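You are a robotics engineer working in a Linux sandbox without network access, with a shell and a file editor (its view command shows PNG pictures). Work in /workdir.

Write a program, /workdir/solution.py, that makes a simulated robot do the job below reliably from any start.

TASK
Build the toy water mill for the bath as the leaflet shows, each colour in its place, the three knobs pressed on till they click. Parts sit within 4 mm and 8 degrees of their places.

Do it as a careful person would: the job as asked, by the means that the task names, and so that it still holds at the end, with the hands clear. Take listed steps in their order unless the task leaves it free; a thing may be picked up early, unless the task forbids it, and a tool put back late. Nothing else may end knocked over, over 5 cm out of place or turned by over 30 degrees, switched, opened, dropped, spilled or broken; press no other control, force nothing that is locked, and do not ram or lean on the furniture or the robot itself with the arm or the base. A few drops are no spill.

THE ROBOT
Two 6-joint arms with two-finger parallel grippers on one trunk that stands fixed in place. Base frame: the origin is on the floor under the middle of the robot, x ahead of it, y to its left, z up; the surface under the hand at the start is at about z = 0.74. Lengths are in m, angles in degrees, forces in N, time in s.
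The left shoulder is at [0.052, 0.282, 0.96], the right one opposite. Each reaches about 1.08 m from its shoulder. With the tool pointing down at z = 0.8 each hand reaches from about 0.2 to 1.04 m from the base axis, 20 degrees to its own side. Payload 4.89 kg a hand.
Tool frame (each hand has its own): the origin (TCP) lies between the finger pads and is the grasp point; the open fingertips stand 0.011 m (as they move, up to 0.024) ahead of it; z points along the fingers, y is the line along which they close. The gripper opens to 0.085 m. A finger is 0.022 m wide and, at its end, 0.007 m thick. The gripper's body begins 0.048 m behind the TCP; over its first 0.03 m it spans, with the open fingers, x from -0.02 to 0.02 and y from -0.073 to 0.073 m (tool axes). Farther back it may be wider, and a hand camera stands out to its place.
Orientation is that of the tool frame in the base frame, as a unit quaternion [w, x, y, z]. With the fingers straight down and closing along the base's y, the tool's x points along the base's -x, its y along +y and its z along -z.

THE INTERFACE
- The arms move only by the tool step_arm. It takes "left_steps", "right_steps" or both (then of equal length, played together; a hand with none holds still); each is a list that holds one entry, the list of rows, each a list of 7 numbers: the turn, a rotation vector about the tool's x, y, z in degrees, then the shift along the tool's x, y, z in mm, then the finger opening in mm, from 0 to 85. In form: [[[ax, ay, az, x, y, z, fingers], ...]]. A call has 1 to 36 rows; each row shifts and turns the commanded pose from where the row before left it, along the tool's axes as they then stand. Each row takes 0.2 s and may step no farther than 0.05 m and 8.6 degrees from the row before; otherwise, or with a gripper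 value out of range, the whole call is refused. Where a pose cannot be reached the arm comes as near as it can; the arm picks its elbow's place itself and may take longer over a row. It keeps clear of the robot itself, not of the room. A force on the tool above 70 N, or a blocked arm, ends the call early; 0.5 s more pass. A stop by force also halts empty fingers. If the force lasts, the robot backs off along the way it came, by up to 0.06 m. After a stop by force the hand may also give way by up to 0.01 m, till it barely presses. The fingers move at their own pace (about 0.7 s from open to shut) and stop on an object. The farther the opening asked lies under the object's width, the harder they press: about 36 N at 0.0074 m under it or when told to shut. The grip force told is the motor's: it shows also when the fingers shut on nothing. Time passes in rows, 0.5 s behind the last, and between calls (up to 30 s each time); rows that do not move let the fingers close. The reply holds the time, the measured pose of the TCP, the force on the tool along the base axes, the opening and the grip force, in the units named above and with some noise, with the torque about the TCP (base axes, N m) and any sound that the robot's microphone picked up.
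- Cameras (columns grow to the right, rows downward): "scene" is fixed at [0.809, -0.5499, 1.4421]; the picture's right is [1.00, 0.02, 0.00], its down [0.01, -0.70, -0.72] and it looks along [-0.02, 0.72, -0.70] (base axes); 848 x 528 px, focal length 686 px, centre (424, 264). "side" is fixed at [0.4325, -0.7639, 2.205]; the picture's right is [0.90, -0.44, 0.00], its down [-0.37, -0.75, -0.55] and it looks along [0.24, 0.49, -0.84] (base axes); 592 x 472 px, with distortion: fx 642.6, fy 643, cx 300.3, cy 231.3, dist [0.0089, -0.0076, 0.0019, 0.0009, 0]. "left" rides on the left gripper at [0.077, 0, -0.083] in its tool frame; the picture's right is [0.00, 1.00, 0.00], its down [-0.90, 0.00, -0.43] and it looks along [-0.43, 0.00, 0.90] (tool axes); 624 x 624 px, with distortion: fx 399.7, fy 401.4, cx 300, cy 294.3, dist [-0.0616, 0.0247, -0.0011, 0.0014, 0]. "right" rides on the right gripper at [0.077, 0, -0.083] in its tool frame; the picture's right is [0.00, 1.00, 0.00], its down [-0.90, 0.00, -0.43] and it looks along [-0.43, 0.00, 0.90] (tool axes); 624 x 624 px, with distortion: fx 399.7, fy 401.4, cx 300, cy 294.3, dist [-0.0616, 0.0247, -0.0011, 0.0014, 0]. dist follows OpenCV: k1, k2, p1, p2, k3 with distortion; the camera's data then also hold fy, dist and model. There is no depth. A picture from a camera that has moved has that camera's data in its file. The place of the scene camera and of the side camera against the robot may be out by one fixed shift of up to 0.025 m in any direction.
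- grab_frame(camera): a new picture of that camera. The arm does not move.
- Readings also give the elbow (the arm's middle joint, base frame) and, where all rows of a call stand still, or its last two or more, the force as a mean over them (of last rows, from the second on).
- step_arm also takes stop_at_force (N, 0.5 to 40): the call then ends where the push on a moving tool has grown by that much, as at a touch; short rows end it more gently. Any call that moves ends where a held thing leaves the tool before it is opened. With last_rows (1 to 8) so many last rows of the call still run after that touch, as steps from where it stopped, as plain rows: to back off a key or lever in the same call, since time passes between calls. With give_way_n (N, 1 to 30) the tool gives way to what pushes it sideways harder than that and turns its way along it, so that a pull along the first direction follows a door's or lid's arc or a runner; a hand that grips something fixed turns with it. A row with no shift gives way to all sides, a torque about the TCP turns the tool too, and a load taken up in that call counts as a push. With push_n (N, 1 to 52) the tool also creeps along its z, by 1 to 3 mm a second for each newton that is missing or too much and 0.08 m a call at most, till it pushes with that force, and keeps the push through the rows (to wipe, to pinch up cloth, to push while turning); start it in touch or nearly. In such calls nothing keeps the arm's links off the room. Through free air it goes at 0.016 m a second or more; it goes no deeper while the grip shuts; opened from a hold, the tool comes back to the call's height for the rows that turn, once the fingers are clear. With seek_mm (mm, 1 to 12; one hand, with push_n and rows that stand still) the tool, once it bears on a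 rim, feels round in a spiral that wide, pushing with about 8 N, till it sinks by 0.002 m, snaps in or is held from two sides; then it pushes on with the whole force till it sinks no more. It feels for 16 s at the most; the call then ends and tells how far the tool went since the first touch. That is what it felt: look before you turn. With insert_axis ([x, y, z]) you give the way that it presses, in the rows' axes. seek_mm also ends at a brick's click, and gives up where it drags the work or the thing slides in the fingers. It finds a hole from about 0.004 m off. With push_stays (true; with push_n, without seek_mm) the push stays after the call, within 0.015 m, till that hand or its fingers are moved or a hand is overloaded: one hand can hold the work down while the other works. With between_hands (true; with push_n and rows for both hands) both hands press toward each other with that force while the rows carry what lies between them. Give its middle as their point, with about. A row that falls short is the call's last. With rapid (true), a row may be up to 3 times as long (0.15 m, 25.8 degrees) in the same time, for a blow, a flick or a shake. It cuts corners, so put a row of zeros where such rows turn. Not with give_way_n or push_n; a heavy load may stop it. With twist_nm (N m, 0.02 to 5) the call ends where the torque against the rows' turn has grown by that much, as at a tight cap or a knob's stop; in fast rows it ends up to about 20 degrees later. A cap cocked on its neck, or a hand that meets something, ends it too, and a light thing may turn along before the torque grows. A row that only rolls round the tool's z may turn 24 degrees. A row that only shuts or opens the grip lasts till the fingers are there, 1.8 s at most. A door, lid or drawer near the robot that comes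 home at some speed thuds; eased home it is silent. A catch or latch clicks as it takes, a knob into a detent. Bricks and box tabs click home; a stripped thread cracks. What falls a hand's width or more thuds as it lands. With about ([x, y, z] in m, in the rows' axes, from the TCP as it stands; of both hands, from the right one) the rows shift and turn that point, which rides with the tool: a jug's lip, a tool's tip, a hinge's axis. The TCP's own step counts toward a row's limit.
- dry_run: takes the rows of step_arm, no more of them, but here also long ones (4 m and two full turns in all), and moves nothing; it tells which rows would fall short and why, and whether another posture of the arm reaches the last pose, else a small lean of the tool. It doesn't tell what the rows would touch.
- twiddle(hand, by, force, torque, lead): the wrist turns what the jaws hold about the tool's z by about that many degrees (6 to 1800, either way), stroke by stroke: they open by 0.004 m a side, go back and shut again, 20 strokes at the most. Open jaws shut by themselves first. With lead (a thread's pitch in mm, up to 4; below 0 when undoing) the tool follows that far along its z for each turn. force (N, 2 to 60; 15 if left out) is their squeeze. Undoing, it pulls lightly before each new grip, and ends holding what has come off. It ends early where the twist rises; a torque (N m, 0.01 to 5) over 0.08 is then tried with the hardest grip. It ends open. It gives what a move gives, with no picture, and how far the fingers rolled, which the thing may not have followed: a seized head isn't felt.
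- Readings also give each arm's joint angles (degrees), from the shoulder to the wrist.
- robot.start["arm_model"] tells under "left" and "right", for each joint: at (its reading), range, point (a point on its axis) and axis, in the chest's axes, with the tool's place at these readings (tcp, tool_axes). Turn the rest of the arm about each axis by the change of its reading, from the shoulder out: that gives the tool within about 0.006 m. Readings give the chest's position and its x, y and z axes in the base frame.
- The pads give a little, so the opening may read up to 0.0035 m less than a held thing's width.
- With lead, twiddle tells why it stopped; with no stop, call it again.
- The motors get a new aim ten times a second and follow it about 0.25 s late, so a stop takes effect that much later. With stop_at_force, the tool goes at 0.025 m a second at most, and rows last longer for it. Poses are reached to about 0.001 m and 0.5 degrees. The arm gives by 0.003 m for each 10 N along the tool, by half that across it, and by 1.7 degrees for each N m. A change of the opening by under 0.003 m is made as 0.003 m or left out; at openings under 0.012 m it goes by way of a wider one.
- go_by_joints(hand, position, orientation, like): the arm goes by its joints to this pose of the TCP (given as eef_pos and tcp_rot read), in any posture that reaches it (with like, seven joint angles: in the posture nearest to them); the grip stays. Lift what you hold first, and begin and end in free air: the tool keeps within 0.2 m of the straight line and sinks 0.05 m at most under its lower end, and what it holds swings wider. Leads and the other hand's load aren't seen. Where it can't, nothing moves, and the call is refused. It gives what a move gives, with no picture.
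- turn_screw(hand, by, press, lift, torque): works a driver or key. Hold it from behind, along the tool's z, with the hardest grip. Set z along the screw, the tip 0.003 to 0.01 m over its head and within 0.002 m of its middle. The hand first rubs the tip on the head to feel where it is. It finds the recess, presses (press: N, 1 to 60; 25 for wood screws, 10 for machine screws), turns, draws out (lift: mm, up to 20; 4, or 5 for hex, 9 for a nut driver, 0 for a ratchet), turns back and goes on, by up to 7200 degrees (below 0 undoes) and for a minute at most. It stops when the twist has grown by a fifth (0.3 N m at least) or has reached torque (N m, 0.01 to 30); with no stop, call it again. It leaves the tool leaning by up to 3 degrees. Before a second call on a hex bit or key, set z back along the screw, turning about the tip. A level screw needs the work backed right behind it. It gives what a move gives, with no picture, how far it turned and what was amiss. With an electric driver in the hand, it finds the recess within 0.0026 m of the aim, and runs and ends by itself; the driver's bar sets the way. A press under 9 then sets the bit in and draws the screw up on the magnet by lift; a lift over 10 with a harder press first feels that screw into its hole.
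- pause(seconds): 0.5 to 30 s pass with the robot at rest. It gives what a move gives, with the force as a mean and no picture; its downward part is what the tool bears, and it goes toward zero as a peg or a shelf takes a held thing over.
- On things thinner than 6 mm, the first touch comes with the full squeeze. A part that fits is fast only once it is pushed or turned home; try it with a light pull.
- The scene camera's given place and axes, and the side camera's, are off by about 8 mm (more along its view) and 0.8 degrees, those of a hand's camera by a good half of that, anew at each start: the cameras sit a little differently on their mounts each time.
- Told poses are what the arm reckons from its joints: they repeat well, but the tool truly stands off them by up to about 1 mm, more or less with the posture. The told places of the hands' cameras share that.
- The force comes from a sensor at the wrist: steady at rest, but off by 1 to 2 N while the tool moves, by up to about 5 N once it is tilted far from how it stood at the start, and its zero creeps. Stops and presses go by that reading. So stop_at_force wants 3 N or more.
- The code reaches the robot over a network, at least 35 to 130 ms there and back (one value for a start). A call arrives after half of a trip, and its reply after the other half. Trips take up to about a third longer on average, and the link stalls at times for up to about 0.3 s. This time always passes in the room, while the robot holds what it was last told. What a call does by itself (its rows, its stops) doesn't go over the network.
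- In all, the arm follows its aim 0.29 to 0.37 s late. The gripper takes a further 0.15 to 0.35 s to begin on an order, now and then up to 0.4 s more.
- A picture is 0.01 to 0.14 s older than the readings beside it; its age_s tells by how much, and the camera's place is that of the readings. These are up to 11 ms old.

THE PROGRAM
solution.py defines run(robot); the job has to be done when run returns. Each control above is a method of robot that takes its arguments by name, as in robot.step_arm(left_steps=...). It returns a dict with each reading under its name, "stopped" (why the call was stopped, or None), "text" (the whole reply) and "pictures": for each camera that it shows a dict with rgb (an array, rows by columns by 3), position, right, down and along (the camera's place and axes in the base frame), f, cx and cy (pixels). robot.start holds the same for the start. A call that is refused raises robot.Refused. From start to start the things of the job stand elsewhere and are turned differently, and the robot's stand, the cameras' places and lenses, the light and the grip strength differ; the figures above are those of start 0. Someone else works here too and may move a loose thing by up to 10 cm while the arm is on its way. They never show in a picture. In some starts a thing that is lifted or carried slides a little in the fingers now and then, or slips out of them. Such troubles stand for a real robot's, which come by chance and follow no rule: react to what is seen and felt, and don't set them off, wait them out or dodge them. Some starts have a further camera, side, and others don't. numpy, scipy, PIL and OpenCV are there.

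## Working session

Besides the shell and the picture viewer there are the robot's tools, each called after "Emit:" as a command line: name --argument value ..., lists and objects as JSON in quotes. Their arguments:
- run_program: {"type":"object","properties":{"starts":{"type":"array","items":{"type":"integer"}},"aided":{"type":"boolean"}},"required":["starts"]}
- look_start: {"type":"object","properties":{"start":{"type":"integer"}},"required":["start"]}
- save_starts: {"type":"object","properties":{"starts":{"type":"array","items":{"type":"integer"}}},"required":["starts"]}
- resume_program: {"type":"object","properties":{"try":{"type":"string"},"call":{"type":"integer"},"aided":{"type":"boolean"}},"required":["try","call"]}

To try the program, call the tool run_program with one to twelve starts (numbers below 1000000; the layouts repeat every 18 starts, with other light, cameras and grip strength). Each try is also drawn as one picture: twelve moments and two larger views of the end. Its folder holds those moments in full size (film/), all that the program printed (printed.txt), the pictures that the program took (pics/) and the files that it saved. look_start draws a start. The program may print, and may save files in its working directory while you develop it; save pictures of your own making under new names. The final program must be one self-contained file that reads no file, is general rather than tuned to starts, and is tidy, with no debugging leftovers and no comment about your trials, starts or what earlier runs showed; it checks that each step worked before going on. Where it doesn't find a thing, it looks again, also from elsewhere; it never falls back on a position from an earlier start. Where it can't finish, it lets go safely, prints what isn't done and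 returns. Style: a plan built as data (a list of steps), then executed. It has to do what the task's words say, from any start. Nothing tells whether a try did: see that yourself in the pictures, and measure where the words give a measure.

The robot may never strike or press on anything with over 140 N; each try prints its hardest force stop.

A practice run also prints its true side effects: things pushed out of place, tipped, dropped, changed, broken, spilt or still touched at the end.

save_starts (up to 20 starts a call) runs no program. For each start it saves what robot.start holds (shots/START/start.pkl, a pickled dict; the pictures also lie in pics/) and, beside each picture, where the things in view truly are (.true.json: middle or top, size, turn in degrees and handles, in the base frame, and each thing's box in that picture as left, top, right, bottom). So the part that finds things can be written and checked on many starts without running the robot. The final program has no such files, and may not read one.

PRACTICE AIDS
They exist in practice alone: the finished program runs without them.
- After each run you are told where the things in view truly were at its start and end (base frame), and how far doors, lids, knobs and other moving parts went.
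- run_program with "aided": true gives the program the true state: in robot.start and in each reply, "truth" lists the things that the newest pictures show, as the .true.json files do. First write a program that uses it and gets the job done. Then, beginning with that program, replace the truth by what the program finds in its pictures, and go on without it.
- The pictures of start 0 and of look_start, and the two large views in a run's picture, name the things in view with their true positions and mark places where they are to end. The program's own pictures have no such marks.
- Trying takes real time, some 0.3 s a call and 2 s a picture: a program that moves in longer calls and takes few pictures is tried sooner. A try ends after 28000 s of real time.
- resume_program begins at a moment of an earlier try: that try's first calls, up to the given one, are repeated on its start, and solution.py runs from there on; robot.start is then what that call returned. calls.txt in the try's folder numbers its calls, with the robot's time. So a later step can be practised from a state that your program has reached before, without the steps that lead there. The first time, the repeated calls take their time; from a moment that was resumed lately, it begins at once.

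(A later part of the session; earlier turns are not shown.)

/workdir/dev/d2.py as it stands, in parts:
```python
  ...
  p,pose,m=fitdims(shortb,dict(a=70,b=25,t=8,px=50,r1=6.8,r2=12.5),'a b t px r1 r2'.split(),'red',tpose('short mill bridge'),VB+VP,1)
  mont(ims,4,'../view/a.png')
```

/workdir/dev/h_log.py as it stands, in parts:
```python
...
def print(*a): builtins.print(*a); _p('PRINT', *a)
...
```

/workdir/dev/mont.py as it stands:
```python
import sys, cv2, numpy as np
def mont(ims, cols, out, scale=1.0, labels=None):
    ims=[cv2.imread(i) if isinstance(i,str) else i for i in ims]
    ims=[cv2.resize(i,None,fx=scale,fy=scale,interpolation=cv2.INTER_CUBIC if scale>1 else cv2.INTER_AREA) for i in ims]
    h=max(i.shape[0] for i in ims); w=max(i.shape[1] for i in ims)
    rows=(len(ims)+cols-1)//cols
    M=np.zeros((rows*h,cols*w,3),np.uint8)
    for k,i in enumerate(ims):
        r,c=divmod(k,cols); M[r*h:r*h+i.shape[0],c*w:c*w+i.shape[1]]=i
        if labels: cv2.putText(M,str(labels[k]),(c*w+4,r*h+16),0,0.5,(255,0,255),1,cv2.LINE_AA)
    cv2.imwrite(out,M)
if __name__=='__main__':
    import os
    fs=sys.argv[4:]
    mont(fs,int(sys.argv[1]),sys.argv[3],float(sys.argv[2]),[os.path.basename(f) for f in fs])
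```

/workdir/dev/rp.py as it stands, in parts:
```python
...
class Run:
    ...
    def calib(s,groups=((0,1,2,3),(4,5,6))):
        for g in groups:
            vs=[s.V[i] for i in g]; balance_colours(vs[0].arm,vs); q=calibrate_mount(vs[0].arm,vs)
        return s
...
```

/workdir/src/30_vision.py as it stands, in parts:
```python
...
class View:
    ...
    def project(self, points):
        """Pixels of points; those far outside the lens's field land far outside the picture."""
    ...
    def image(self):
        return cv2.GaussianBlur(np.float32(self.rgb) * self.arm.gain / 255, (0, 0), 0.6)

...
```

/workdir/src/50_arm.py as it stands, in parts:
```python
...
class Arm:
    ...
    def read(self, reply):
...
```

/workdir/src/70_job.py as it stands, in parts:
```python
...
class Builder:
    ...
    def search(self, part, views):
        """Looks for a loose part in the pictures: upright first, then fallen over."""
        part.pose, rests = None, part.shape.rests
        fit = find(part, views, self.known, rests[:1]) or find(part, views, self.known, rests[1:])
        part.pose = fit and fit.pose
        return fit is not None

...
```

```bash
cd /workdir; cat src/70*.py; cat dev/h_log.py dev/build.py dev/lib.py dev/rp.py
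```

```text
# ---------------------------------------------------------------------------------------------
# The job.
# ---------------------------------------------------------------------------------------------

def stance(x, y, z, yaw=0, lean=0):
    return shift(x, y, z) @ turn(Z, yaw) @ turn(Y, -lean) @ DOWN


# Tool poses and finger openings from which the hands' cameras see the whole table.
LOOKOUTS = {"left": [(stance(710, 170, 990), 85), (stance(810, 190, 1020, -25, 22), 45),
                     (stance(810, 390, 1020, 25, 22), 85), (stance(700, 430, 990), 45)],
            "right": [(stance(700, -130, 990), 85), (stance(810, -150, 1020, -15, 22), 45),
                      (stance(800, -30, 1020, 30, 22), 85)]}
PARKING = {"left": stance(520, 500, 1040), "right": stance(520, -480, 1040)}
ATTEMPTS = 6
# How far a part may be expected to move in the fingers, along and about the tool's axes.
STEADY, SLID = (0.7, 0.3, 0.7, 0.5, 0.7, 0.5), (1.5, 0.3, 2, 0.5, 3, 0.5)
ARM_GIVE = np.array([0.15, 0.15, 0.3])
NUDGES = [(0, 0), (0, 0), (1.4, 0), (-1.4, 0), (0, 1.4), (0, -1.4), (2.6, 0), (-2.6, 0)]


@dataclass
class Hold:
    """A part in a hand, and its pose in the tool frame."""
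    arm: Arm
    part: Part
    grip: Grip
    pose: np.ndarray

    def tool_for(self, pose):
        return pose @ inverse(self.pose)


class Builder:
    """Knows where the parts are, and carries out the steps of the plan."""

    def __init__(self, robot):
        self.arms = [Arm(robot, side) for side in LOOKOUTS]
        self.base = Part("base")
        self.loose = sorted((Part(step.kind) for step in PLAN), key=lambda part: list(KINDS).index(part.kind))
        self.built = {"base": self.base}
        self.hold, self.calibrated = None, False

    # Seeing

    @property
    def known(self):
        return [part for part in [*self.built.values(), *self.loose] if part.pose is not None]

    def terrain(self, without=None):
        return Terrain([(part.mesh, part.pose) for part in self.known if part is not without])

    def look(self, arm):
        view = arm.look()
        if self.hold and self.hold.arm is arm:
            view.carried = Part(self.hold.part.kind, view.tool @ self.hold.pose)
        return view

    def survey(self):
        """Looks over the table with both hands, and finds every loose part anew."""
        views = []
        for arm in self.arms:
            own = []
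            for pose, opening in LOOKOUTS[arm.side]:
                self.travel(arm, pose, opening)
                own.append(self.look(arm))
            if not self.calibrated:
                balance_colours(arm, own)
                calibrate_mount(arm, own)
            views += own
        self.calibrated = True
        self.follow_base(views)
        for part in self.loose:
            if part.pose is not None and not self.follow(part, views):
                part.pose = None
        for part in self.loose:
            if part.pose is None:
                self.search(part, views)

    def search(self, part, views):
        """Looks for a loose part in the pictures: upright first, then fallen over."""
        part.pose, rests = None, part.shape.rests
        fit = find(part, views, self.known, rests[:1]) or find(part, views, self.known, rests[1:])
        part.pose = fit and fit.pose
        return fit is not None

    def follow(self, part, views):
        """Updates a loose part's pose from the pictures; tells whether it is still about there."""
        fit = fit_part(part, settled(part, part.pose), views, self.known, ON_TABLE, (14, 7, 3, 2.5))
        there = confirmed(part, fit, views, self.known)
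        if there:
            part.pose = fit.pose
        return there

    def follow_base(self, views):
        """Updates the pose of the base, with all that stands on it."""
        base, fit = self.base, None
        if base.pose is not None:
            fit = fit_part(base, settled(base, base.pose), views, self.known, ON_TABLE, (14, 7, 3, 2.5))
        if fit is None or fit.support < 0.55 or not confirmed(base, fit, views, self.known):
            fit = find(base, views, [part for part in self.loose if part.pose is not None], base.shape.rests[:1])
            if fit is None:
                raise Mishap("the base isn't seen")
            both = fit.pose, turned_round(base, fit.pose)
            if base.pose is None:
                fit.pose = max(both, key=lambda pose: buoy_peg_relief(pose, views))
            else:
                fit.pose = max(both, key=lambda pose: pose[:, 0] @ base.pose[:, 0])
        for part in self.built.values():
            if part is not base:
                part.pose = fit.pose @ inverse(base.pose) @ part.pose
        base.pose = fit.pose

    def follow_held(self, view):
        """Checks how the part lies in the fingers: as it did, or slid down."""
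        part = view.carried

        def refit(drop, freedom):
            return fit_part(part, raised(part.pose, -drop), [view], self.known, freedom, (7, 3.5, 2.5), view.tool[:3, :3])

        steady = refit(0, STEADY)
        slid = max((refit(drop, SLID) for drop in (0, 3, 6, 9, 13)), key=lambda fit: fit.count)
        fit = slid if slid.count > 1.12 * steady.count + 3 else steady
        if fit.support > 0.35:
            part.pose, self.hold.pose = fit.pose, inverse(view.tool) @ fit.pose

    def place_of(self, step, views=()):
        """Where the step's part belongs, going by the parts that take it as the pictures show them."""
        place = self.base.pose @ shift(*step.place)
        spots, offsets = [], []
        for name in step.on:
            support = self.built[name]
            nominal = self.base.pose @ shift(*PLACES[name])
            spot = apply(nominal, (0, 0, support.mesh.high[2])) if support.shape.turned else place[:3, 3]
            if views and support is not self.base:
                fit = fit_part(support, support.pose, views, self.known, (1, 1, 0.2, 0.3, 0.3, 0.3), (6, 3, 2.5))
                support.pose = fit.pose
            twin = min(support.pose @ support.shape.twins, key=lambda pose: norm((pose - nominal)[:3, :3].ravel()))
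            spots.append(spot)
            offsets.append((apply(twin @ inverse(nominal), spot) - spot) * [1, 1, 0])
        centre, offset = np.mean(spots, 0), np.mean(offsets, 0)
        levers = (spots - centre) * [1, 1, 0]
        yaw = np.degrees(np.cross(levers, offsets)[:, 2].sum() / (np.sum(levers ** 2) + 1))
        return moved(place, np.r_[offset, yaw * Z], centre)

    # Moving

    def cargo(self, arm, opening):
        points = hand_points(round(opening))
        if self.hold and self.hold.arm is arm:
            points = np.vstack([points, apply(self.hold.pose, self.hold.part.mesh.surface(6)[0])])
        return points

    def go(self, arm, waypoints, **options):
        """A move that has to come to its end."""
        arrived = arm.move(waypoints, **options)
        self.check_hold(arm)
        if not arrived:
            raise Mishap(f"the {arm.side} hand was stopped on its way")

    def check_hold(self, arm):
        hold = self.hold
        if hold and hold.arm is arm and arm.width < arm.opening + 1.2:
            self.hold = None
            raise Mishap(f"the {hold.part.kind} slipped out of the fingers")

    def travel(self, arm, goal, opening=None):
        """Takes the hand through free air to as near over the goal as that allows."""
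        for other in self.arms:
            if other is not arm and norm((other.aim - PARKING[other.side])[:3, 3]) > 5:
                self.fly(other, PARKING[other.side], None)
        self.fly(arm, goal, opening)

    def fly(self, arm, goal, opening):
        self.lift(arm)
        terrain, cargo = self.terrain(), self.cargo(arm, max(arm.width, opening or 0))
        goal = raised(goal, terrain.clear_rise(apply(goal, cargo)))
        self.go(arm, route(arm, goal, terrain, cargo), stride=28, opening=opening)
        arm.trust_readings()

    def lift(self, arm):
        rise = self.terrain().clear_rise(apply(arm.aim, self.cargo(arm, arm.width)))
        if rise > 3:
            self.go(arm, [raised(arm.aim, rise * share) for share in (0.02, 0.06, 0.12, 0.2, 0.32, 0.5, 0.75, 1)])

    def take(self, part, carry):
        """Grasps a loose part and lifts it."""
        arm, grasp, width = carry.arm, carry.grasp, carry.grasp.grip.width
        planned = part.pose = settled(part, part.pose @ carry.start_twin)
        self.travel(arm, planned @ grasp.tool, width + 2 * TAKE_GAP)
        views = [self.look(arm)]
        if not self.follow(part, views):
            self.search(part, views)
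            raise Mishap(f"the {part.kind} isn't where it was")
        if mismatch(part.shape, part.pose, planned) > 8:
            raise Mishap(f"the {part.kind} has moved")
        tool = settled(part, part.pose) @ grasp.tool
        self.go(arm, [raised(tool, arm.aim[2, 3] - tool[2, 3] - 5), tool], stop_at_force=6)
        views = [self.look(arm)]
        fit = fit_part(part, part.pose, views, self.known, (1.5, 1.5, 0.4, 0.1, 0.1, 1.5), (14, 7, 3, 2.5))
        if confirmed(part, fit, views, self.known):
            part.pose = fit.pose
        held = centred(inverse(views[0].tool) @ part.pose, grasp.grip)
        arm.grip(width - (9 if part.shape is KNOB else 5.5))
        if abs(arm.width - width) > 3.5:
            arm.grip(width + 2 * TAKE_GAP)
            part.pose = None
            raise Mishap(f"the fingers missed the {part.kind}")
        self.hold, part.pose = Hold(arm, part, grasp.grip, held), None

    def release(self):
        hold, self.hold = self.hold, None
        hold.part.pose = hold.arm.pose @ hold.pose
        hold.arm.grip(hold.grip.width + 2 * RELEASE_GAP)
        return hold.part

    def put_down(self, pose):
        """Sets the held part on the table."""
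        arm = self.hold.arm
        self.travel(arm, self.hold.tool_for(pose))
        self.follow_held(self.look(arm))
        tool = self.hold.tool_for(pose)
        self.go(arm, [raised(tool, arm.aim[2, 3] - tool[2, 3] - 5), raised(tool, 6)], stop_at_force=6)
        arm.move([raised(tool, -2)], stride=1.5, stop_at_force=4)
        self.check_hold(arm)
        part = self.release()
        self.lift(arm)
        part.pose = pose

    def insert(self, step, twin):
        """Brings the held part to its place and lowers it till it sits."""
        hold, arm = self.hold, self.hold.arm

        def goal(views=()):
            return hold.tool_for(self.place_of(step, views) @ twin)

        for _ in range(3):
            expected = goal()
            self.travel(arm, expected)
            overview = self.look(arm)
            self.follow_held(overview)
            self.follow_base([overview])
            tool = goal([overview])
            if norm((tool - expected)[:3, 3]) < 12:
                break
        body = apply(self.place_of(step), hold.part.mesh.surface(2)[0])
        depth = self.terrain().overlaps(body, 4)[0]
        for nudge in NUDGES:
            hover = raised(tool, depth + 9)
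            self.go(arm, [raised(hover, max(arm.aim[2, 3] - hover[2, 3] - 5, 0)), hover], stop_at_force=6)
            arm.trust_readings()
            views = [overview, self.look(arm)]
            self.follow_held(views[1])
            self.follow_base(views)
            tool = goal(views)
            aimed = shift(*nudge) @ tool
            self.go(arm, [raised(aimed, depth + 3)], stride=4)
            arm.move([raised(aimed, -1.5)], stride=1.5, stop_at_force=5)
            self.check_hold(arm)
            short = arm.pose[2, 3] - tool[2, 3]
            if short < (depth - 3.5 if step.clicks else 2.5):
                return tool
            self.go(arm, [raised(arm.aim, depth + 6 - short)], stride=6)
        raise Mishap(f"the {step.name} doesn't go into its place")

    def press(self, arm, seat):
        """Presses straight down toward the seat, harder and harder, till a click is heard."""
        axes = seat[:3, :3]
        give = axes @ (ARM_GIVE * (axes.T @ -Z))
        start, rest, push, clicks = arm.aim, 0.0, 0.0, arm.clicks
        for depth in np.arange(2, 30, 2.0):
            arm.move([shift(*give[:2] * (push + 6), -depth) @ start], stride=1)
            push = arm.force[2] - rest
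            clicked = arm.clicks > clicks
            if clicked or push > 52 or arm.stopped:
                break
        arm.move([raised(start, arm.pose[2, 3] - start[2, 3])], stride=3)
        return clicked

    def perform(self, step):
        """Adds one part to the mill."""
        while True:
            part = self.choose(step.kind)
            place = self.place_of(step)
            carry = Planner(self.arms, part, self.terrain(part)).first_leg(place)
            self.take(part, carry)
            if carry.end is place:
                break
            self.put_down(carry.end @ carry.end_twin)
        seat = self.insert(step, carry.end_twin)
        clicked = not step.clicks or self.press(carry.arm, seat)
        self.release()
        self.lift(carry.arm)
        views = [self.look(carry.arm)]
        self.follow_base(views)
        place = self.place_of(step) @ carry.end_twin
        fit = fit_part(part, place, views, self.known, (1, 1, 1, 1, 1, 1), (10, 5, 2.5))
        part.pose = fit.pose
        self.loose.remove(part)
        self.built[step.name] = part

    def choose(self, kind):
        """A loose part of the kind, looked for again if none is known."""
        for again in (False, True):
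            if again:
                self.survey()
            for part in self.loose:
                if part.kind == kind and part.pose is not None:
                    return part
        raise Mishap(f"no {kind} is found")

    def free_hand(self):
        """Sets down what the hand still holds."""
        if self.hold:
            part = self.hold.part
            spot = Planner(self.arms, part, self.terrain()).free_spots(35)[0]
            now = self.hold.arm.pose @ self.hold.pose
            self.put_down(settled(part, shift(*(spot - now[:3, 3])) @ now))

    def build(self):
        for step in PLAN:
            for _ in range(ATTEMPTS):
                try:
                    self.free_hand()
                    if self.base.pose is None:
                        self.survey()
                    self.perform(step)
                    break
                except Mishap as mishap:
                    print(f"{step.name}: {mishap}")
            else:
                return

    def finish(self):
        self.free_hand()
        for arm in self.arms:
            self.fly(arm, PARKING[arm.side], None)


PLACES = {"base": (0, 0, 0), **{step.name: step.place for step in PLAN}}


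def settled(part, pose):
    """The pose made to lie truly on the table, in the nearest of the part's ways of lying."""
    ups = [(twin[:3, :3] @ rest[2, :3], rest[2, 3] - rest[2, :3] @ twin[:3, :3].T @ twin[:3, 3])
           for rest in part.shape.rests for twin in part.shape.twins]
    up, height = max(ups, key=lambda entry: entry[0] @ pose[2, :3])
    level_pose = moved(pose, step_between(np.eye(4), swing(pose[:3, :3] @ up, Z)), apply(pose, part.mesh.middle))
    return raised(level_pose, TABLE + height - level_pose[2, 3])


def centred(pose, grip):
    """A part's pose in the tool frame once the pads have closed on it."""
    middle, across = apply(pose, grip.middle), pose[:3, :3] @ grip.across
    square = step_between(np.eye(4), swing(across, Y))[3:]
    return moved(pose, np.r_[0, -middle[1], 0, square], middle)


def run(robot):
    builder = Builder(robot)
    builder.build()
    builder.finish()
    missing = [step.name for step in PLAN if step.name not in builder.built]
    print("Not done: " + ", ".join(missing) if missing else "The water mill is built.")
# development harness: logs everything to out.txt / log.pkl
import pickle, sys, time, traceback, builtins
np.set_printoptions(precision=2, suppress=True, linewidth=250)
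_OUT = open('out.txt', 'w', buffering=1); _LOG = []; _S = dict(calls=0, truth=None, b=None, t=0)
def _p(*a): builtins.print(*a, file=_OUT)
def print(*a): builtins.print(*a); _p('PRINT', *a)
_NAMES={'water mill base':'base','long mill bridge':'long bridge','short mill bridge':'short bridge','mill spinner':'spinner','mill sieve':'sieve','toy buoy':'buoy'}
def _true(kind, mid):
    th=[t for t in (_S['truth'] or []) if (_NAMES.get(t['name']) or t['name'].replace(' mill','').replace(' paddle',''))==kind]
    if not th: return ''
    t=min(th,key=lambda t:norm(np.array(t['centre'])*1000-mid)); return 'true-est %s tilt %s yaw %s'%(np.array(t['centre'])*1000-mid,t['tilt'],t['yaw'])
class _Robot:
    def __init__(s, r): s.r=r; s.start=r.start; s.Refused=r.Refused
    def step_arm(s, **k):
        r=s.r.step_arm(**k); _S['calls']+=1; side='left' if 'left_steps' in k else 'right'; _S['t']=r['time_s']
        _LOG.append(('step',k,{a:b for a,b in r.items() if a not in ('pictures','truth')}))
        extra=[l for l in r['text'].split('\n') if not l.startswith(('time_s','left_','right_','chest','truth')) and 'joints allow' not in l]
        _p('  #%d t%.0f %s n%d %s'%(_S['calls'],r['time_s'],side[0],len(k[side+'_steps'][0]),k.get('stop_at_force','')),np.array(r[side+'_eef_pos'])*1000,'F',r.get(side+'_mean force') or r[side+'_wrist_force'],'w %.1f'%(1000*r[side+'_grip_width']),' '.join(extra)[:230].replace("the force on the tool changed by as much as was asked; the commanded pose now lies on the row's line, as far along as the tool got",'TOUCH'))
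        return r
    def grab_frame(s, **k):
        r=s.r.grab_frame(**k); _S['calls']+=1; _S['truth']=r.get('truth')
        if isinstance(_S['truth'],dict): _S['truth']=_S['truth'].get('things')
        _LOG.append(('grab',k,{'pictures':{c:{a:(b if a!='rgb' else cv2.imencode('.png',b)[1]) for a,b in p.items()} for c,p in r['pictures'].items()},'truth':_S['truth']}))
        _p('  #%d LOOK'%_S['calls'],k['camera'],'pic',sum(l[0]=='grab' for l in _LOG)-1); return r
_fh=Builder.follow_held
def _follow_held(self,view):
    p0=view.carried.pose; _depth[0]+=1; _fh(self,view); _depth[0]-=1; c=view.carried; d=step_between(p0,c.pose); d[:3]=c.middle-apply(p0,c.mesh.middle)
    f=_fit(c,c.pose,[view],self.known,STEADY,(2.5,)); _p('    held',c.kind,'%d/%d'%(f.count,f.expected),'d',d,_true(c.kind,c.middle))
Builder.follow_held=_follow_held
_fit=fit_part; _depth=[0]
def fit_part(part,pose,views,others,freedom,*a):
    f=_fit(part,pose,views,others,freedom,*a)
    if not _depth[0]:
        mid=apply(f.pose,part.mesh.middle); d=step_between(pose,f.pose); d[:3]=mid-apply(pose,part.mesh.middle)
        _p('    fit',part.kind,'v%d'%len(views),'%d/%d'%(f.count,f.expected),'cov %.2f'%coverage(part,f.pose,views,others),'at',mid.round(1),'d',d,'sd',f.spread[:3],_true(part.kind,mid))
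    return f
_find=find
def find(part,views,*a):
    _depth[0]+=1; f=_find(part,views,*a); _depth[0]-=1
    _p('    find',part.kind,f and ('%d/%d'%(f.count,f.expected),apply(f.pose,part.mesh.middle).round(1),f.pose[2,:3],_true(part.kind,apply(f.pose,part.mesh.middle)))); return f
def _wrap(name,show=lambda *a:''):
    f=getattr(Builder,name)
    def g(self,*a,**k):
        _S['b']=self; _p(name.upper(),show(*a),'real %.0f'%(time.time()-_S['t0'])); return f(self,*a,**k)
    setattr(Builder,name,g)
_perf=Builder.perform
def _perform(self,step):
    if not self.hold:
        _ST[_S['calls']]=dict(arms=[(a.mount,a.gain,a.aim,a.opening) for a in self.arms],loose=[(p.kind,p.pose) for p in self.loose],built={n:(p.kind,p.pose) for n,p in self.built.items()},start={k:v for k,v in self.arms[0].robot.start.items() if k not in ('pictures','truth')})
        pickle.dump(_ST,open('states.pkl','wb'))
    return _perf(self,step)
_ST={}; Builder.perform=_perform
_wrap('perform',lambda s:'%s call %d'%(s.name,_S['calls'])); _wrap('take',lambda p,c:'%s %s cost %.1f bite %s'%(p.kind,c.arm.side,c.cost,c.grasp.bite)); _wrap('insert'); _wrap('press'); _wrap('release'); _wrap('survey'); _wrap('put_down')
_move=Arm.move
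def _mv(self,w,*a,**k):
    ok=_move(self,w,*a,**k); _OUT.seek(_OUT.tell()-1); _p(' g-p',step_between(self.pose,w[-1])[:3].round(1)); return ok
Arm.move=_mv
_run=run
def run(robot):
    _S['t0']=time.time()
    try:
        if 'arm_model' not in robot.start or robot.start['time_s']>1:
            d,c=open('/workdir/dev/resume.txt').read().split(); st=pickle.load(open('/workdir/runs/%s/states.pkl'%d,'rb'))[int(c)]; _S['calls']=int(c)
            r=_Robot(robot); r.start={**st['start'],**{k:v for k,v in robot.start.items() if k!='arm_model'}}; _init=Builder.__init__
            def init(self,robot):
                _init(self,robot); self.calibrated=True
                for a,(a.mount,a.gain,a.aim,a.opening) in zip(self.arms,st['arms']): pass
                self.loose=[Part(*e) for e in st['loose']]; self.built={n:Part(*e) for n,e in st['built'].items()}; self.base=self.built['base']
                PLAN[:]=[p for p in PLAN if p.name not in self.built]
            Builder.__init__=init; _run(r)
        else: _run(_Robot(robot))
    except Exception: _p(traceback.format_exc()); builtins.print(traceback.format_exc()[-700:])
    pickle.dump((robot.start,_LOG),open('log.pkl','wb')); builtins.print('real %.0f'%(time.time()-_S['t0']))
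"""python3 dev/build.py [harness.py]: joins src/*.py (and a harness) into solution.py"""
import glob, sys, os
os.chdir('/workdir')
s=''.join(open(f).read() for f in sorted(glob.glob('src/*.py')))
for f in sys.argv[1:]: s+='\n\n'+open(f).read()
compile(s,'solution.py','exec'); open('solution.py','w').write(s); print(s.count('\n'),'lines')
import glob, os
_D=os.path.dirname(os.path.abspath(__file__))
for _f in sorted(glob.glob(_D+'/../src/*.py')): exec(compile(open(_f).read(),_f,'exec'),globals())
np.set_printoptions(precision=2,suppress=True,linewidth=200)
# replay helper: views of a logged run
from sv import *
class Run:
    def __init__(s,name):
        s.dir='/workdir/runs/'+[d for d in sorted(os.listdir('/workdir/runs')) if d.startswith(name)][0]
        s.start,s.log=pickle.load(open(s.dir+'/log.pkl','rb'))
        s.arms={k:Arm(NS(start=s.start),k) for k in ('left','right')}; s.V=[]; s.T=[]; s.at=[]
        for i,(kind,k,r) in enumerate(s.log):
            if kind=='step':
                for a in s.arms.values(): a.read(r)
            elif kind=='grab':
                c=k['camera']; a=s.arms[c]; p=dict(r['pictures'][c]); p['rgb']=cv2.imdecode(p['rgb'],1)
                a.robot=NS(grab_frame=lambda camera,p=p:{'pictures':{camera:p}}); s.V.append(a.look()); s.T.append(r['truth']); s.at.append(i+1)
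    def calib(s,groups=((0,1,2,3),(4,5,6))):
        for g in groups:
            vs=[s.V[i] for i in g]; balance_colours(vs[0].arm,vs); q=calibrate_mount(vs[0].arm,vs)
        return s
    def parts(s,i):
        o=[]
        for t in s.T[i] or []:
            k=kind_of(t['name'])
            if k in KINDS:
                p=Part(k); R=turn(Z,t['yaw']); p.pose=shift(*np.array(t['centre'])*1000)@R@shift(*-p.mesh.middle); p.tilt=t['tilt']; o.append(p)
        return o
    def img(s,i): return np.ascontiguousarray(s.V[i].rgb[...,::-1])
def draw(img,view,part,pose,others=(),col=(255,0,255),scale=1):
    pts,_=outline(part,pose,view,others)
    for u,v in view.project(apply(pose,pts)): cv2.circle(img,(int(((u+.5)*scale-.5)*16),int(((v+.5)*scale-.5)*16)),14,col,-1,cv2.LINE_AA,4)
    return img
def overlay(v,p,pose,others,box=None,scale=2):
    img=cv2.resize(np.uint8(np.clip(v.image[...,::-1],0,1)**0.6*255),None,fx=scale,fy=scale,interpolation=cv2.INTER_CUBIC)
    pts,out=outline(p,pose,v,others); pts=apply(pose,pts); _,g,c=measure_edges(v,p.colour,pts,out@pose[:3,:3].T,2.5); px=v.project(pts)
    for (u,w),gg,cc in zip(px,g,c): cv2.circle(img,(int(((u+.5)*scale-.5)*16),int(((w+.5)*scale-.5)*16)),20,(0,255,0) if cc>.2 and abs(gg)<1.5 else (0,0,255) if cc>.2 else (255,0,255),-1,cv2.LINE_AA,4)
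    if box is None:
        c=v.project(apply(pose,p.mesh.middle)).astype(int); box=(max(c[1]-150,0),max(c[0]-110,0),300,220)
    return img[box[0]*scale:(box[0]+box[2])*scale,box[1]*scale:(box[1]+box[3])*scale]
```

```bash
cd /workdir; cat dev/sv.py dev/t2.py dev/t4.py; grep -n "PERFORM\|PRINT" runs/008_start1/out.txt | cut -c1-140; ls view | tail -30
```

```text
from lib import *
import pickle,json,time,sys
from types import SimpleNamespace as NS
from mont import mont
NAMES={'water mill base':'base','long mill bridge':'long bridge','short mill bridge':'short bridge','mill spinner':'spinner','mill sieve':'sieve','toy buoy':'buoy'}
def kind_of(n): return NAMES.get(n) or n.replace(' mill','').replace(' paddle','')
def truth_of(start):
    T={}
    for f in ('scene','side','left','right'):
        try: th=json.load(open('../shots/%d/pics/000_%s.true.json'%(start%18,f)))['things']
        except FileNotFoundError: continue
        for t in th:
            k=kind_of(t['name']); e=(np.array(t['centre'])*1000,t['yaw'])
            if all(norm(e[0]-o[0])>5 for o in T.get(k,[])): T.setdefault(k,[]).append(e)
    return T
def load(d):
    arms={s:NS(mount=NOMINAL_MOUNT,gain=np.ones(3,np.float32),side=s) for s in ('left','right')}; V=[]
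    for l in pickle.load(open(d+'/log.pkl','rb')):
        c=l['pic']; T=l['pose'].copy(); T[:3,:3]=Rotation.from_matrix(np.array([c['right'],c['down'],c['along']]).T@NOMINAL_MOUNT[:3,:3].T).as_matrix()
        V.append(View(c,T,arms[l['side']],l['width']))
    return arms,V
if __name__=='__main__':
  for n in map(int,sys.argv[1:]):
    arms,V=load('../runs/006_start%d'%n); T=truth_of(n); t=time.time()
    for s,a in arms.items():
        vs=[v for v in V if v.arm is a]; balance_colours(a,vs); calibrate_mount(a,vs); print(n,s,a.gain,step_between(NOMINAL_MOUNT,a.mount))
    print('t %.1f'%(time.time()-t)); known=[]
    for kind in KINDS:
      for _ in range(max(1,sum(s.kind==kind for s in PLAN))):
        p=Part(kind); t=time.time(); G=guesses(p,V,known,p.shape.rests[:1]); t1=time.time()
        F=[fit_part(p,g,V,known,ON_TABLE,(6,4,2.5)) for _,g in G[:3]]
        p.pose=F[0].pose; known.append(p)
        e=min((p.middle-c for c,y in T.get(kind,[(p.middle,0)])),key=norm)[:2]
        print('%-14s'%kind,e,' | '.join('%.2f %.2f %d'%(s,f.support,f.count) for (s,_),f in zip(G,F)),'t %.1f %.1f'%(t1-t,time.time()-t1))
    for it in range(3):
        for s,a in arms.items(): calibrate_mount(a,[v for v in V if v.arm is a],known)
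        for p in known: p.pose=fit_part(p,p.pose,V,known,ON_TABLE,(2.5,)).pose
        print([step_between(NOMINAL_MOUNT,a.mount) for a in arms.values()])
from sv import *
for n in range(1,7):
    arms,V=load('../runs/006_start%d'%n); T=truth_of(n); t=time.time()
    for s,a in arms.items():
        vs=[v for v in V if v.arm is a]; balance_colours(a,vs); calibrate_mount(a,vs)
    known=[]; o=''
    for kind in KINDS:
      for _ in range(max(1,sum(s.kind==kind for s in PLAN))):
        p=Part(kind); f=find(p,V,known,p.shape.rests[:1])
        if f is None: o+=' %s MISSING'%kind; continue
        p.pose=f.pose; known.append(p)
        c,y=min(T.get(kind,[(p.middle,0)]),key=lambda e:norm(e[0]-p.middle))
        o+=' %s %.1f/%.2f/%.2f'%(kind[:3]+kind[-3:],norm((p.middle-c)[:2]),f.support,coverage(p,p.pose,V,known))
        if kind=='long bridge': o+=' yaw %.1f'%wrapped(heading(p.pose[:,0])-y)
        if kind=='base': o+=' yaw %.1f relief %.3f %.3f'%(wrapped(heading(p.pose[:,0])-y),buoy_peg_relief(p.pose,V),buoy_peg_relief(turned_round(p,p.pose),V))
    print(n,o,'t %.1f'%(time.time()-t))
from sv import *
def world(n):
    T=truth_of(n); parts=[]
    for k,v in T.items():
        if k in KINDS:
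            for c,y in v: p=Part(k); p.pose=shift(c[0],c[1],TABLE)@turn(Z,y)@p.shape.rests[0]; parts.append(p)
    b=[p for p in parts if p.kind=='base'][0]
    for k,dy in (('white knob',-18),('white knob',30),('red knob',100)): parts.append(Part(k,shift(b.pose[0,3]-107,b.pose[1,3]+dy,TABLE)))
    return b,parts
for n in map(int,sys.argv[1:]):
    st=pickle.load(open('../shots/%d/start.pkl'%n,'rb')); arms=[Arm(NS(start=st),s) for s in ('left','right')]
    b,parts=world(n); loose=[p for p in parts if p is not b]; print('start',n,b.pose[:2,3]); t=time.time(); o=''
    for step in PLAN:
        p=[p for p in loose if p.kind==step.kind]
        if not p: print('missing',step.kind); continue
        p=p[0]; loose.remove(p); end=b.pose@shift(*step.place)
        for leg in range(3):
            ter=Terrain([(q.mesh,q.pose) for q in parts if q is not p])
            try: c=Planner(arms,p,ter).first_leg(end)
            except Mishap as m: o+='\n !!%s %s\n'%(step.name,m); p.pose=end; break
            a,e=p.pose@c.start_twin@c.grasp.tool,c.end@c.end_twin@c.grasp.tool
            f=lambda T:'%.0f/%.0f'%(np.degrees(np.arcsin(-T[2,0])),wrapped(heading(T[:,1])-90))
            o+=' %s:%s %.0f b%g %s>%s%s;'%(step.name.replace('pillar','').replace('middle','m').replace('left','l'),c.arm.side[0],c.cost,c.grasp.bite,f(a),f(e),'' if c.end is end else ' FERRY')
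            cargo=np.vstack([hand_points(round(c.grasp.grip.width)),apply(inverse(c.grasp.tool),p.mesh.surface(8)[0])])
            c.arm.aim=a
            try: route(c.arm,raised(e,ter.clear_rise(apply(e,cargo))+10),ter,cargo)
            except Mishap: o+=' NOROUTE'
            p.pose=c.end
            if c.end is end: break
    print(o,'t %.0f'%(time.time()-t))
37:PERFORM red wheel call 16 real 28
65:PERFORM yellow wheel call 32 real 59
92:PERFORM buoy call 47 real 84
119:PERFORM left orange pillar call 62 real 108
146:PERFORM middle orange pillar call 77 real 132
180:PERFORM purple pillar call 97 real 166
207:PERFORM long bridge call 112 real 192
240:PERFORM pink wheel call 127 real 221
257:PRINT pink wheel: the pink wheel slipped out of the fingers
258:PERFORM pink wheel call 138 real 243
318:PERFORM spinner call 171 real 296
347:PERFORM small funnel call 186 real 324
376:PERFORM red knob call 201 real 350
421:PERFORM left green pillar call 231 real 453
451:PERFORM middle green pillar call 247 real 480
480:PERFORM short bridge call 262 real 508
511:PERFORM left white knob call 277 real 537
556:PERFORM middle white knob call 307 real 661
569:PRINT middle white knob: the white knob slipped out of the fingers
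570:PERFORM middle white knob call 315 real 671
671:PRINT middle white knob: the middle white knob doesn't go into its place
682:PERFORM middle white knob call 386 real 784
693:PRINT middle white knob: the white knob slipped out of the fingers
694:PERFORM middle white knob call 392 real 792
795:PRINT middle white knob: the middle white knob doesn't go into its place
799:PRINT middle white knob: the white knob slipped out of the fingers
800:PERFORM middle white knob call 458 real 909
866:PERFORM large funnel call 504 real 1071
896:PERFORM sieve call 520 real 1101
927:PRINT The water mill is built.
a.png
b.png
l0.png
m0.png
m1.png
m2.png
p0.png
```

View /workdir/start0/pics/000_scene.png

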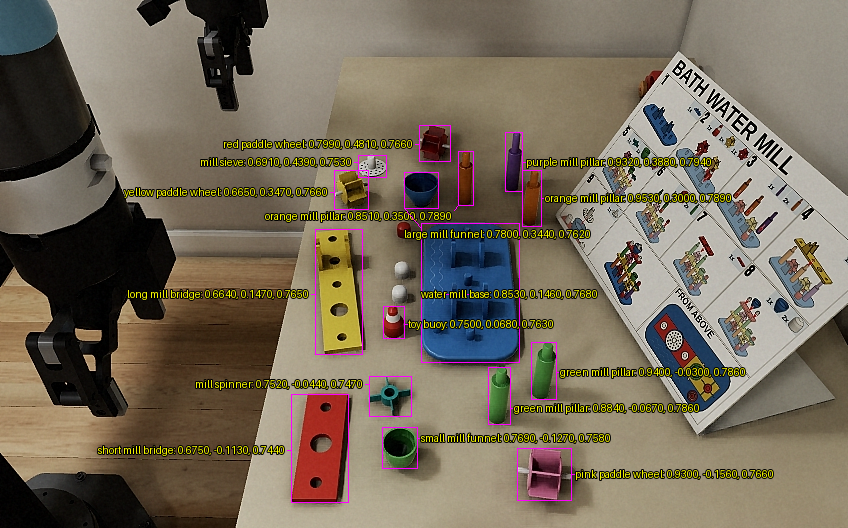

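```bash
cd /workdir; sed -n 376,421p runs/008_start1/out.txt | cut -c1-220; sed -n 511,570p runs/008_start1/out.txt | cut -c1-200
```

```text
PERFORM red knob call 201 real 350
TAKE red knob left cost 2.3 bite 4 real 351
  #202 t479 l n12  [733.2 229.2 880. ] F [-0.19, 0.41, 0.44] w 33.3  g-p [ 0.1 -0.1  0.8]
  #203 LOOK left pic 68
    fit red knob v1 44/45 cov 0.88 at [736.1 227.5 750.7] d [ 0.41 -0.38  0.01  0.    0.   -2.62] sd [0.19 0.14 0.4 ] 
  #204 t484 l n7 6 [733.6 229.3 767.7] F [-0.52, 0.89, -0.12] w 33.3  g-p [ 0.2 -0.5  0.4]
  #205 LOOK left pic 69
    fit red knob v1 40/62 cov 0.69 at [736.4 227.2 750.5] d [ 0.31 -0.37 -0.13  0.   -0.   -0.07] sd [0.33 0.19 0.37] 
  #206 t486 l n1  [733.7 229.3 767.8] F [-0.49, 0.9, 0.08] w 21.6 
INSERT  real 358
  #207 t489 l n10  [733.5 229.3 885.5] F [-1.0, 0.87, 0.28] w 21.6  g-p [ 0.3 -0.5  0.4]
  #208 t492 l n13  [882.2  65.3 912.1] F [-0.7, 0.64, -0.08] w 21.6  g-p [ 0.1 -0.5  0.2]
  #209 LOOK left pic 70
    held red knob 31/40 d [ 0.11 -0.15 -0.53  0.03 -0.02 -0.01] 
    fit base v1 77/77 cov 0.89 at [882.9 161.4 768. ] d [-0.21 -0.24 -0.    0.    0.    0.02] sd [0.32 0.34 0.4 ] true-est [ 0.11 -0.4   0.  ] tilt 0 yaw -89.0
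    fit purple pillar v1 17/18 cov 0.81 at [883.7  61.4 808. ] d [ 0.11 -0.17  0.01  0.01  0.01  0.  ] sd [0.29 0.36 0.2 ] true-est [ 0.3  -0.4  -0.03] tilt 0 yaw -127.0
  #210 t494 l n4 6 [882.3  64.8 899.7] F [-0.26, 0.62, 0.02] w 21.6  g-p [-0.1 -0.3 -0.3]
  #211 LOOK left pic 71
    held red knob 31/39 d [ 0.17 -0.26 -0.04 -0.01  0.01 -0.  ] 
    fit base v2 157/157 cov 0.92 at [882.8 161.5 768. ] d [-0.07  0.11 -0.01  0.    0.   -0.  ] sd [0.32 0.34 0.4 ] true-est [ 0.18 -0.51  0.01] tilt 0 yaw -89.0
    fit purple pillar v2 25/26 cov 0.84 at [883.7  61.3 808. ] d [ 0.1  -0.17  0.01  0.02 -0.    0.  ] sd [0.28 0.35 0.2 ] true-est [ 0.28 -0.33 -0.03] tilt 0 yaw -127.0
  #212 t496 l n4  [882.4  65.  893.1] F [-0.67, 0.59, -0.47] w 21.6  g-p [-0.4 -0.3  0.3]
  #213 t499 l n14 5 [882.2  65.  880.1] F [-0.4, 0.1, 0.8] w 21.6 stopped in row 13 (left hand): TOUCH g-p [-0.2 -0.3 -3.2]
PRESS  real 374
  #214 t501 l n5  [882.3  64.8 880. ] F [-0.52, 0.1, 3.72] w 21.6  g-p [-0.2 -0.2 -1.9]
  #215 t503 l n5  [882.6  64.7 880. ] F [-0.97, 0.37, 6.91] w 21.6  g-p [-0.5 -0.2 -3.9]
  #216 t504 l n5  [883.1  64.6 879.7] F [-1.29, 0.52, 10.1] w 21.6  g-p [-0.9 -0.1 -5.6]
  #217 t506 l n5  [883.   64.2 879.7] F [-0.68, 0.86, 13.18] w 21.6  g-p [-0.8  0.2 -7.6]
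  #218 t508 l n5  [883.2  64.4 879.5] F [-1.25, 0.3, 16.35] w 21.6  g-p [-1.  -0.  -9.4]
  #219 t510 l n5  [883.3  64.2 878.7] F [-1.57, 0.18, 18.67] w 21.6  g-p [ -1.1   0.1 -10.6]
  #220 t512 l n5  [883.   64.4 877.1] F [-0.83, 0.17, 19.34] w 21.6  g-p [ -0.7  -0.1 -11. ]
  #221 t513 l n5  [883.3  64.3 875.8] F [-1.67, 0.82, 20.58] w 21.6  g-p [ -1.   -0.  -11.7]
  #222 t515 l n5  [883.   64.2 874.9] F [-1.01, 0.71, 22.25] w 21.6  g-p [ -0.7   0.  -12.8]
  #223 t517 l n5  [882.6  64.6 873.2] F [-2.25, 0.14, 24.42] w 21.6 heard: snap g-p [ -0.3  -0.4 -13.1]
  #224 t519 l n5  [882.8  64.6 873.3] F [-3.22, -0.2, 26.36] w 21.6  g-p [ -0.5  -0.4 -15.2]
  #225 t520 l n5  [883.   64.6 873.2] F [-3.77, 0.1, 30.96] w 21.6  g-p [ -0.7  -0.4 -17.1]
  #226 t522 l n5  [882.7  64.5 873.2] F [-3.05, 0.6, 34.24] w 21.6  g-p [ -0.3  -0.4 -19.1]
  #227 t524 l n5  [882.9  64.5 873.2] F [-3.55, 0.83, 37.56] w 21.6  g-p [ -0.5  -0.5 -21.1]
  #228 t527 l n10  [882.1  65.1 873.4] F [0.95, -1.36, 3.43] w 21.6  g-p [-0.1 -0.4 -0.2]
RELEASE  real 445
  #229 t528 l n1  [882.1  65.  873.3] F [-0.21, 0.28, 0.08] w 30.5 
  #230 t531 l n10  [881.9  65.7 909.1] F [-0.46, 0.62, -0.21] w 30.5  g-p [ 0.1 -1.   2.2]
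  #231 LOOK left pic 72
    fit base v1 77/77 cov 0.92 at [882.9 161.9 768. ] d [ 0.11  0.35 -0.    0.   -0.    0.05] sd [0.31 0.35 0.4 ] true-est [ 0.07 -0.86  0.  ] tilt 0 yaw -89.0
    fit red knob v1 43/51 cov 0.67 at [884.7  61.2 861.2] d [ 0.41 -0.45  0.55  0.09  0.2  -0.02] sd [0.3  0.51 0.74] 
PERFORM left green pillar call 231 real 453
PERFORM left white knob call 277 real 537
TAKE white knob left cost 2.1 bite 4 real 537
  #278 t633 l n16  [763.4 132.8 878.8] F [-0.48, 0.54, 0.19] w 33.9  g-p [-0.3 -0.1  0. ]
  #279 LOOK left pic 88
    fit white knob v1 38/45 cov 0.84 at [765.8 131.2 750.7] d [ 0.44 -0.11  0.   -0.   -0.   -0.12] sd [0.19 0.16 0.4 ] 
  #280 t639 l n7 6 [763.5 132.6 768. ] F [-0.03, 0.41, 0.32] w 33.9  g-p [ 0.  -0.   0.1]
  #281 LOOK left pic 89
    fit white knob v1 31/62 cov 0.55 at [766.2 130.6 750.5] d [ 0.39 -0.63 -0.12 -0.    0.    0.04] sd [0.32 0.23 0.37] 
  #282 t640 l n1  [763.5 132.6 768.1] F [-0.03, 0.41, 0.42] w 21.6 
INSERT  real 543
  #283 t643 l n10  [763.1 132.8 885.7] F [-0.71, 0.86, 0.34] w 21.6  g-p [ 0.4 -0.2  0.3]
  #284 t647 l n15  [878.  262.  976.9] F [-0.07, 0.38, 0.2] w 21.6  g-p [ 0.9 -0.2  0.3]
  #285 LOOK left pic 90
    held white knob 22/39 d [ 0.06 -0.05  0.06 -0.02  0.05  0.  ] 
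    fit base v1 156/157 cov 0.93 at [882.6 161.2 768. ] d [-1.02 -0.77 -0.01  0.   -0.   -0.06] sd [0.3  0.32 0.4 ] true-est [ 0.44 -0.24  0.01] tilt 0 yaw -89.0
    fit green pillar v1 27/27 cov 0.77 at [880.9 261.7 882.6] d [ 0.23  0.33  0.02 -0.24  0.08 -0.01] sd [0.3  0.08 0.2 ] true-est [ 0.14  0.32 -0.62] tilt 0 yaw -151.0
  #286 t649 l n4 6 [878.2 262.3 965.7] F [-0.41, 0.5, 0.3] w 21.6  g-p [ 0.1 -0.7  0.4]
  #287 LOOK left pic 91
    held white knob 19/39 d [-0.01  0.01  0.13 -0.01  0.09 -0.01] 
    fit base v2 315/318 cov 0.92 at [882.5 161.4 768. ] d [-0.05  0.17 -0.02  0.   -0.   -0.01] sd [0.29 0.32 0.4 ] true-est [ 0.49 -0.41  0.02] tilt 0 yaw -89.0
    fit green pillar v2 50/51 cov 0.77 at [880.8 261.8 882.6] d [ 0.01 -0.09  0.01  0.01  0.06 -0.01] sd [0.29 0.06 0.2 ] true-est [ 0.16  0.23 -0.62] tilt 0 yaw -151.0
  #288 t651 l n4  [878.6 261.  959.9] F [-0.24, 0.58, 0.37] w 21.6  g-p [-0.3  0.7  0. ]
  #289 t654 l n13 5 [878.2 261.6 947.7] F [-0.1, 0.77, 5.17] w 21.6 stopped in row 13 (left hand): TOUCH g-p [ 0.1  0.1 -3.4]
PRESS  real 561
  #290 t656 l n5  [878.3 261.6 947.6] F [-0.22, 0.66, 3.94] w 21.6  g-p [ 0.1  0.1 -2. ]
  #291 t658 l n5  [878.6 261.5 947.5] F [-0.57, 0.69, 7.23] w 21.6  g-p [-0.1  0.2 -3.9]
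  #292 t660 l n5  [878.9 261.5 947.4] F [-0.8, 0.81, 10.57] w 21.6  g-p [-0.4  0.2 -5.8]
  #293 t662 l n5  [879.1 261.5 947.2] F [-0.21, 0.26, 14.15] w 21.6  g-p [-0.5  0.2 -7.6]
  #294 t663 l n5  [879.3 261.4 946.9] F [0.13, 0.18, 17.21] w 21.6  g-p [-0.7  0.3 -9.3]
  #295 t665 l n5  [879.4 261.5 945.5] F [-0.02, 0.42, 19.35] w 21.6  g-p [-0.7  0.2 -9.9]
  #296 t667 l n5  [879.  261.1 944.6] F [0.45, 0.83, 20.45] w 21.6  g-p [ -0.3   0.6 -11. ]
  #297 t669 l n5  [879.4 261.2 943. ] F [0.28, 0.75, 22.85] w 21.6  g-p [ -0.6   0.5 -11.4]
  #298 t670 l n5  [879.1 261.4 942.9] F [0.2, 0.13, 25.41] w 21.6  g-p [ -0.3   0.3 -13.3]
  #299 t672 l n5  [879.4 261.5 942.9] F [-0.33, 0.18, 29.12] w 21.6  g-p [ -0.5   0.2 -15.3]
  #300 t674 l n5  [879.4 261.5 942.9] F [-0.55, 0.37, 32.24] w 21.6  g-p [ -0.5   0.2 -17.3]
  #301 t676 l n5  [879.6 261.5 942.8] F [-0.97, 0.89, 35.73] w 21.6  g-p [ -0.6   0.2 -19.2]
  #302 t677 l n5  [879.7 261.6 942.8] F [-1.06, 0.27, 38.8] w 21.6  g-p [ -0.6   0.1 -21.2]
  #303 t679 l n5  [879.9 261.5 942.9] F [-1.29, 0.36, 42.18] w 21.6  g-p [ -0.8   0.2 -23.3]
  #304 t682 l n10  [877.9 261.3 943.4] F [0.91, 0.18, 6.2] w 21.6  g-p [ 0.4  0.4 -0.5]
RELEASE  real 655
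  #305 t684 l n1  [877.8 261.3 943.5] F [0.39, 0.41, 0.67] w 30.5 
  #306 t686 l n10  [877.7 261.5 979.8] F [-0.12, 0.4, 0.34] w 30.5  g-p [0.6 0.2 2.1]
  #307 LOOK left pic 92
    fit base v1 156/157 cov 0.93 at [882.4 161.2 768. ] d [-0.09 -0.16 -0.01  0.   -0.    0.02] sd [0.3  0.32 0.4 ] true-est [ 0.58 -0.25  0.01] tilt 0 yaw -89.0
    fit white knob v1 46/59 cov 0.74 at [882.  261.5 930. ] d [ 1.13  0.03  1.39 -0.25  0.09  0.02] sd [0.55 0.08 0.75] 
PERFORM middle white knob call 307 real 661
TAKE white knob left cost 2.0 bite 4 real 662
  #308 t690 l n10  [877.6 261.6 983.8] F [0.07, 0.65, -0.16] w 30.5  g-p [0.7 0.1 1.9]
  #309 t694 l n14  [758.2 188.2 880.2] F [0.18, 0.63, 0.32] w 33.3  g-p [0.6 0.1 2.4]
  #310 LOOK left pic 93
    fit white knob v1 45/45 cov 0.93 at [761.9 187.7 750.6] d [ 0.54 -0.19 -0.   -0.   -0.   -1.42] sd [0.21 0.11 0.4 ] 
  #311 t700 l n7 6 [758.7 188.1 768.7] F [-0.39, 0.74, 0.71] w 33.3  g-p [ 0.6  0.1 -0.6]
  #312 LOOK left pic 94
    fit white knob v1 35/62 cov 0.59 at [762.2 187.5 750.5] d [ 0.25 -0.17 -0.16 -0.    0.    0.01] sd [0.37 0.13 0.37] 
  #313 t701 l n1  [758.7 188.1 768.9] F [-0.43, 0.72, 0.83] w 21.6 
INSERT  real 668
  #314 t704 l n10  [758.7 187.9 887.4] F [-0.44, 0.81, 0.31] w 21.6  g-p [ 0.6  0.3 -0.5]
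  #315 t706 l n13  [765.5 186.7 976.8] F [-0.7, 0.5, -0.5] w 12.3 heard: thud stopped in row 6 (left hand): the held thing left the tool; the commanded pose is now the measured one g-p [113.3 -25.3   
PRINT middle white knob: the white knob slipped out of the fingers
PERFORM middle white knob call 315 real 671
```

```bash
cd /workdir/dev; grep -h "heard" ../runs/008_start1/out.txt | cut -c1-150; cat > k1.py <<'E'
from rp import *
R=Run('008').calib(); ims=[]
import re
pos={}
L=open(R.dir+'/out.txt').read().split('\n'); pic=None
for l in L:
    m=re.search(r'LOOK \w+ pic (\d+)',l)
    if m: pic=int(m.group(1))
    m=re.search(r'fit white knob .* at \[(.*?)\]',l)
    if m and pic not in pos: pos[pic]=np.array(m.group(1).split(),float)
print(pos)
for i in (88,89,93,94,102,103,123,124,141,142):
    if i not in pos: continue
    v=R.V[i]; c=v.project(pos[i]).astype(int); im=np.uint8(np.clip(v.image[...,::-1],0,1)*255)
    im=cv2.copyMakeBorder(im,60,60,60,60,cv2.BORDER_CONSTANT)[c[1]:c[1]+120,c[0]:c[0]+120]
    im=cv2.resize(im,None,fx=2,fy=2,interpolation=cv2.INTER_CUBIC); cv2.putText(im,str(i),(3,15),0,.5,(0,0,255)); ims.append(im)
while len(ims)%5: ims.append(ims[0]*0)
cv2.imwrite('../view/a.png',np.vstack([np.hstack(ims[k:k+5]) for k in range(0,len(ims),5)]))
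E
python3 k1.py
```

```text
  #223 t517 l n5  [882.6  64.6 873.2] F [-2.25, 0.14, 24.42] w 21.6 heard: snap g-p [ -0.3  -0.4 -13.1]
  #315 t706 l n13  [765.5 186.7 976.8] F [-0.7, 0.5, -0.5] w 12.3 heard: thud stopped in row 6 (left hand): the held thing left the tool; the commande
  #458 t968 l n16  [732.6  25.3 943.9] F [-0.5, 1.1, 0.9] w 10.4 heard: thud stopped in row 12 (left hand): the held thing left the tool; the commande
  #491 t1044 l n5  [878.5 163.4 949. ] F [-0.78, 1.55, 16.15] w 21.6 heard: snap g-p [-1.3  0.2 -8.6]
{52: array([765.4, 131.3, 750.7]), 88: array([765.8, 131.2, 750.7]), 89: array([766.2, 130.6, 750.5]), 92: array([882. , 261.5, 930. ]), 93: array([761.9, 187.7, 750.6]), 94: array([762.2, 187.5, 750.5]), 102: array([612.6,  88.1, 750.7]), 103: array([613.2,  87.8, 750.7]), 114: array([733.6,  21.2, 750.7]), 115: array([734.4,  20.4, 750.7]), 123: array([596.7, 135.2, 750.7]), 124: array([597.9, 135.2, 750.6]), 141: array([857.9,  -3.2, 750.7]), 142: array([858.1,  -3. , 750.5]), 145: array([883.5, 160.7, 929.4])}
```

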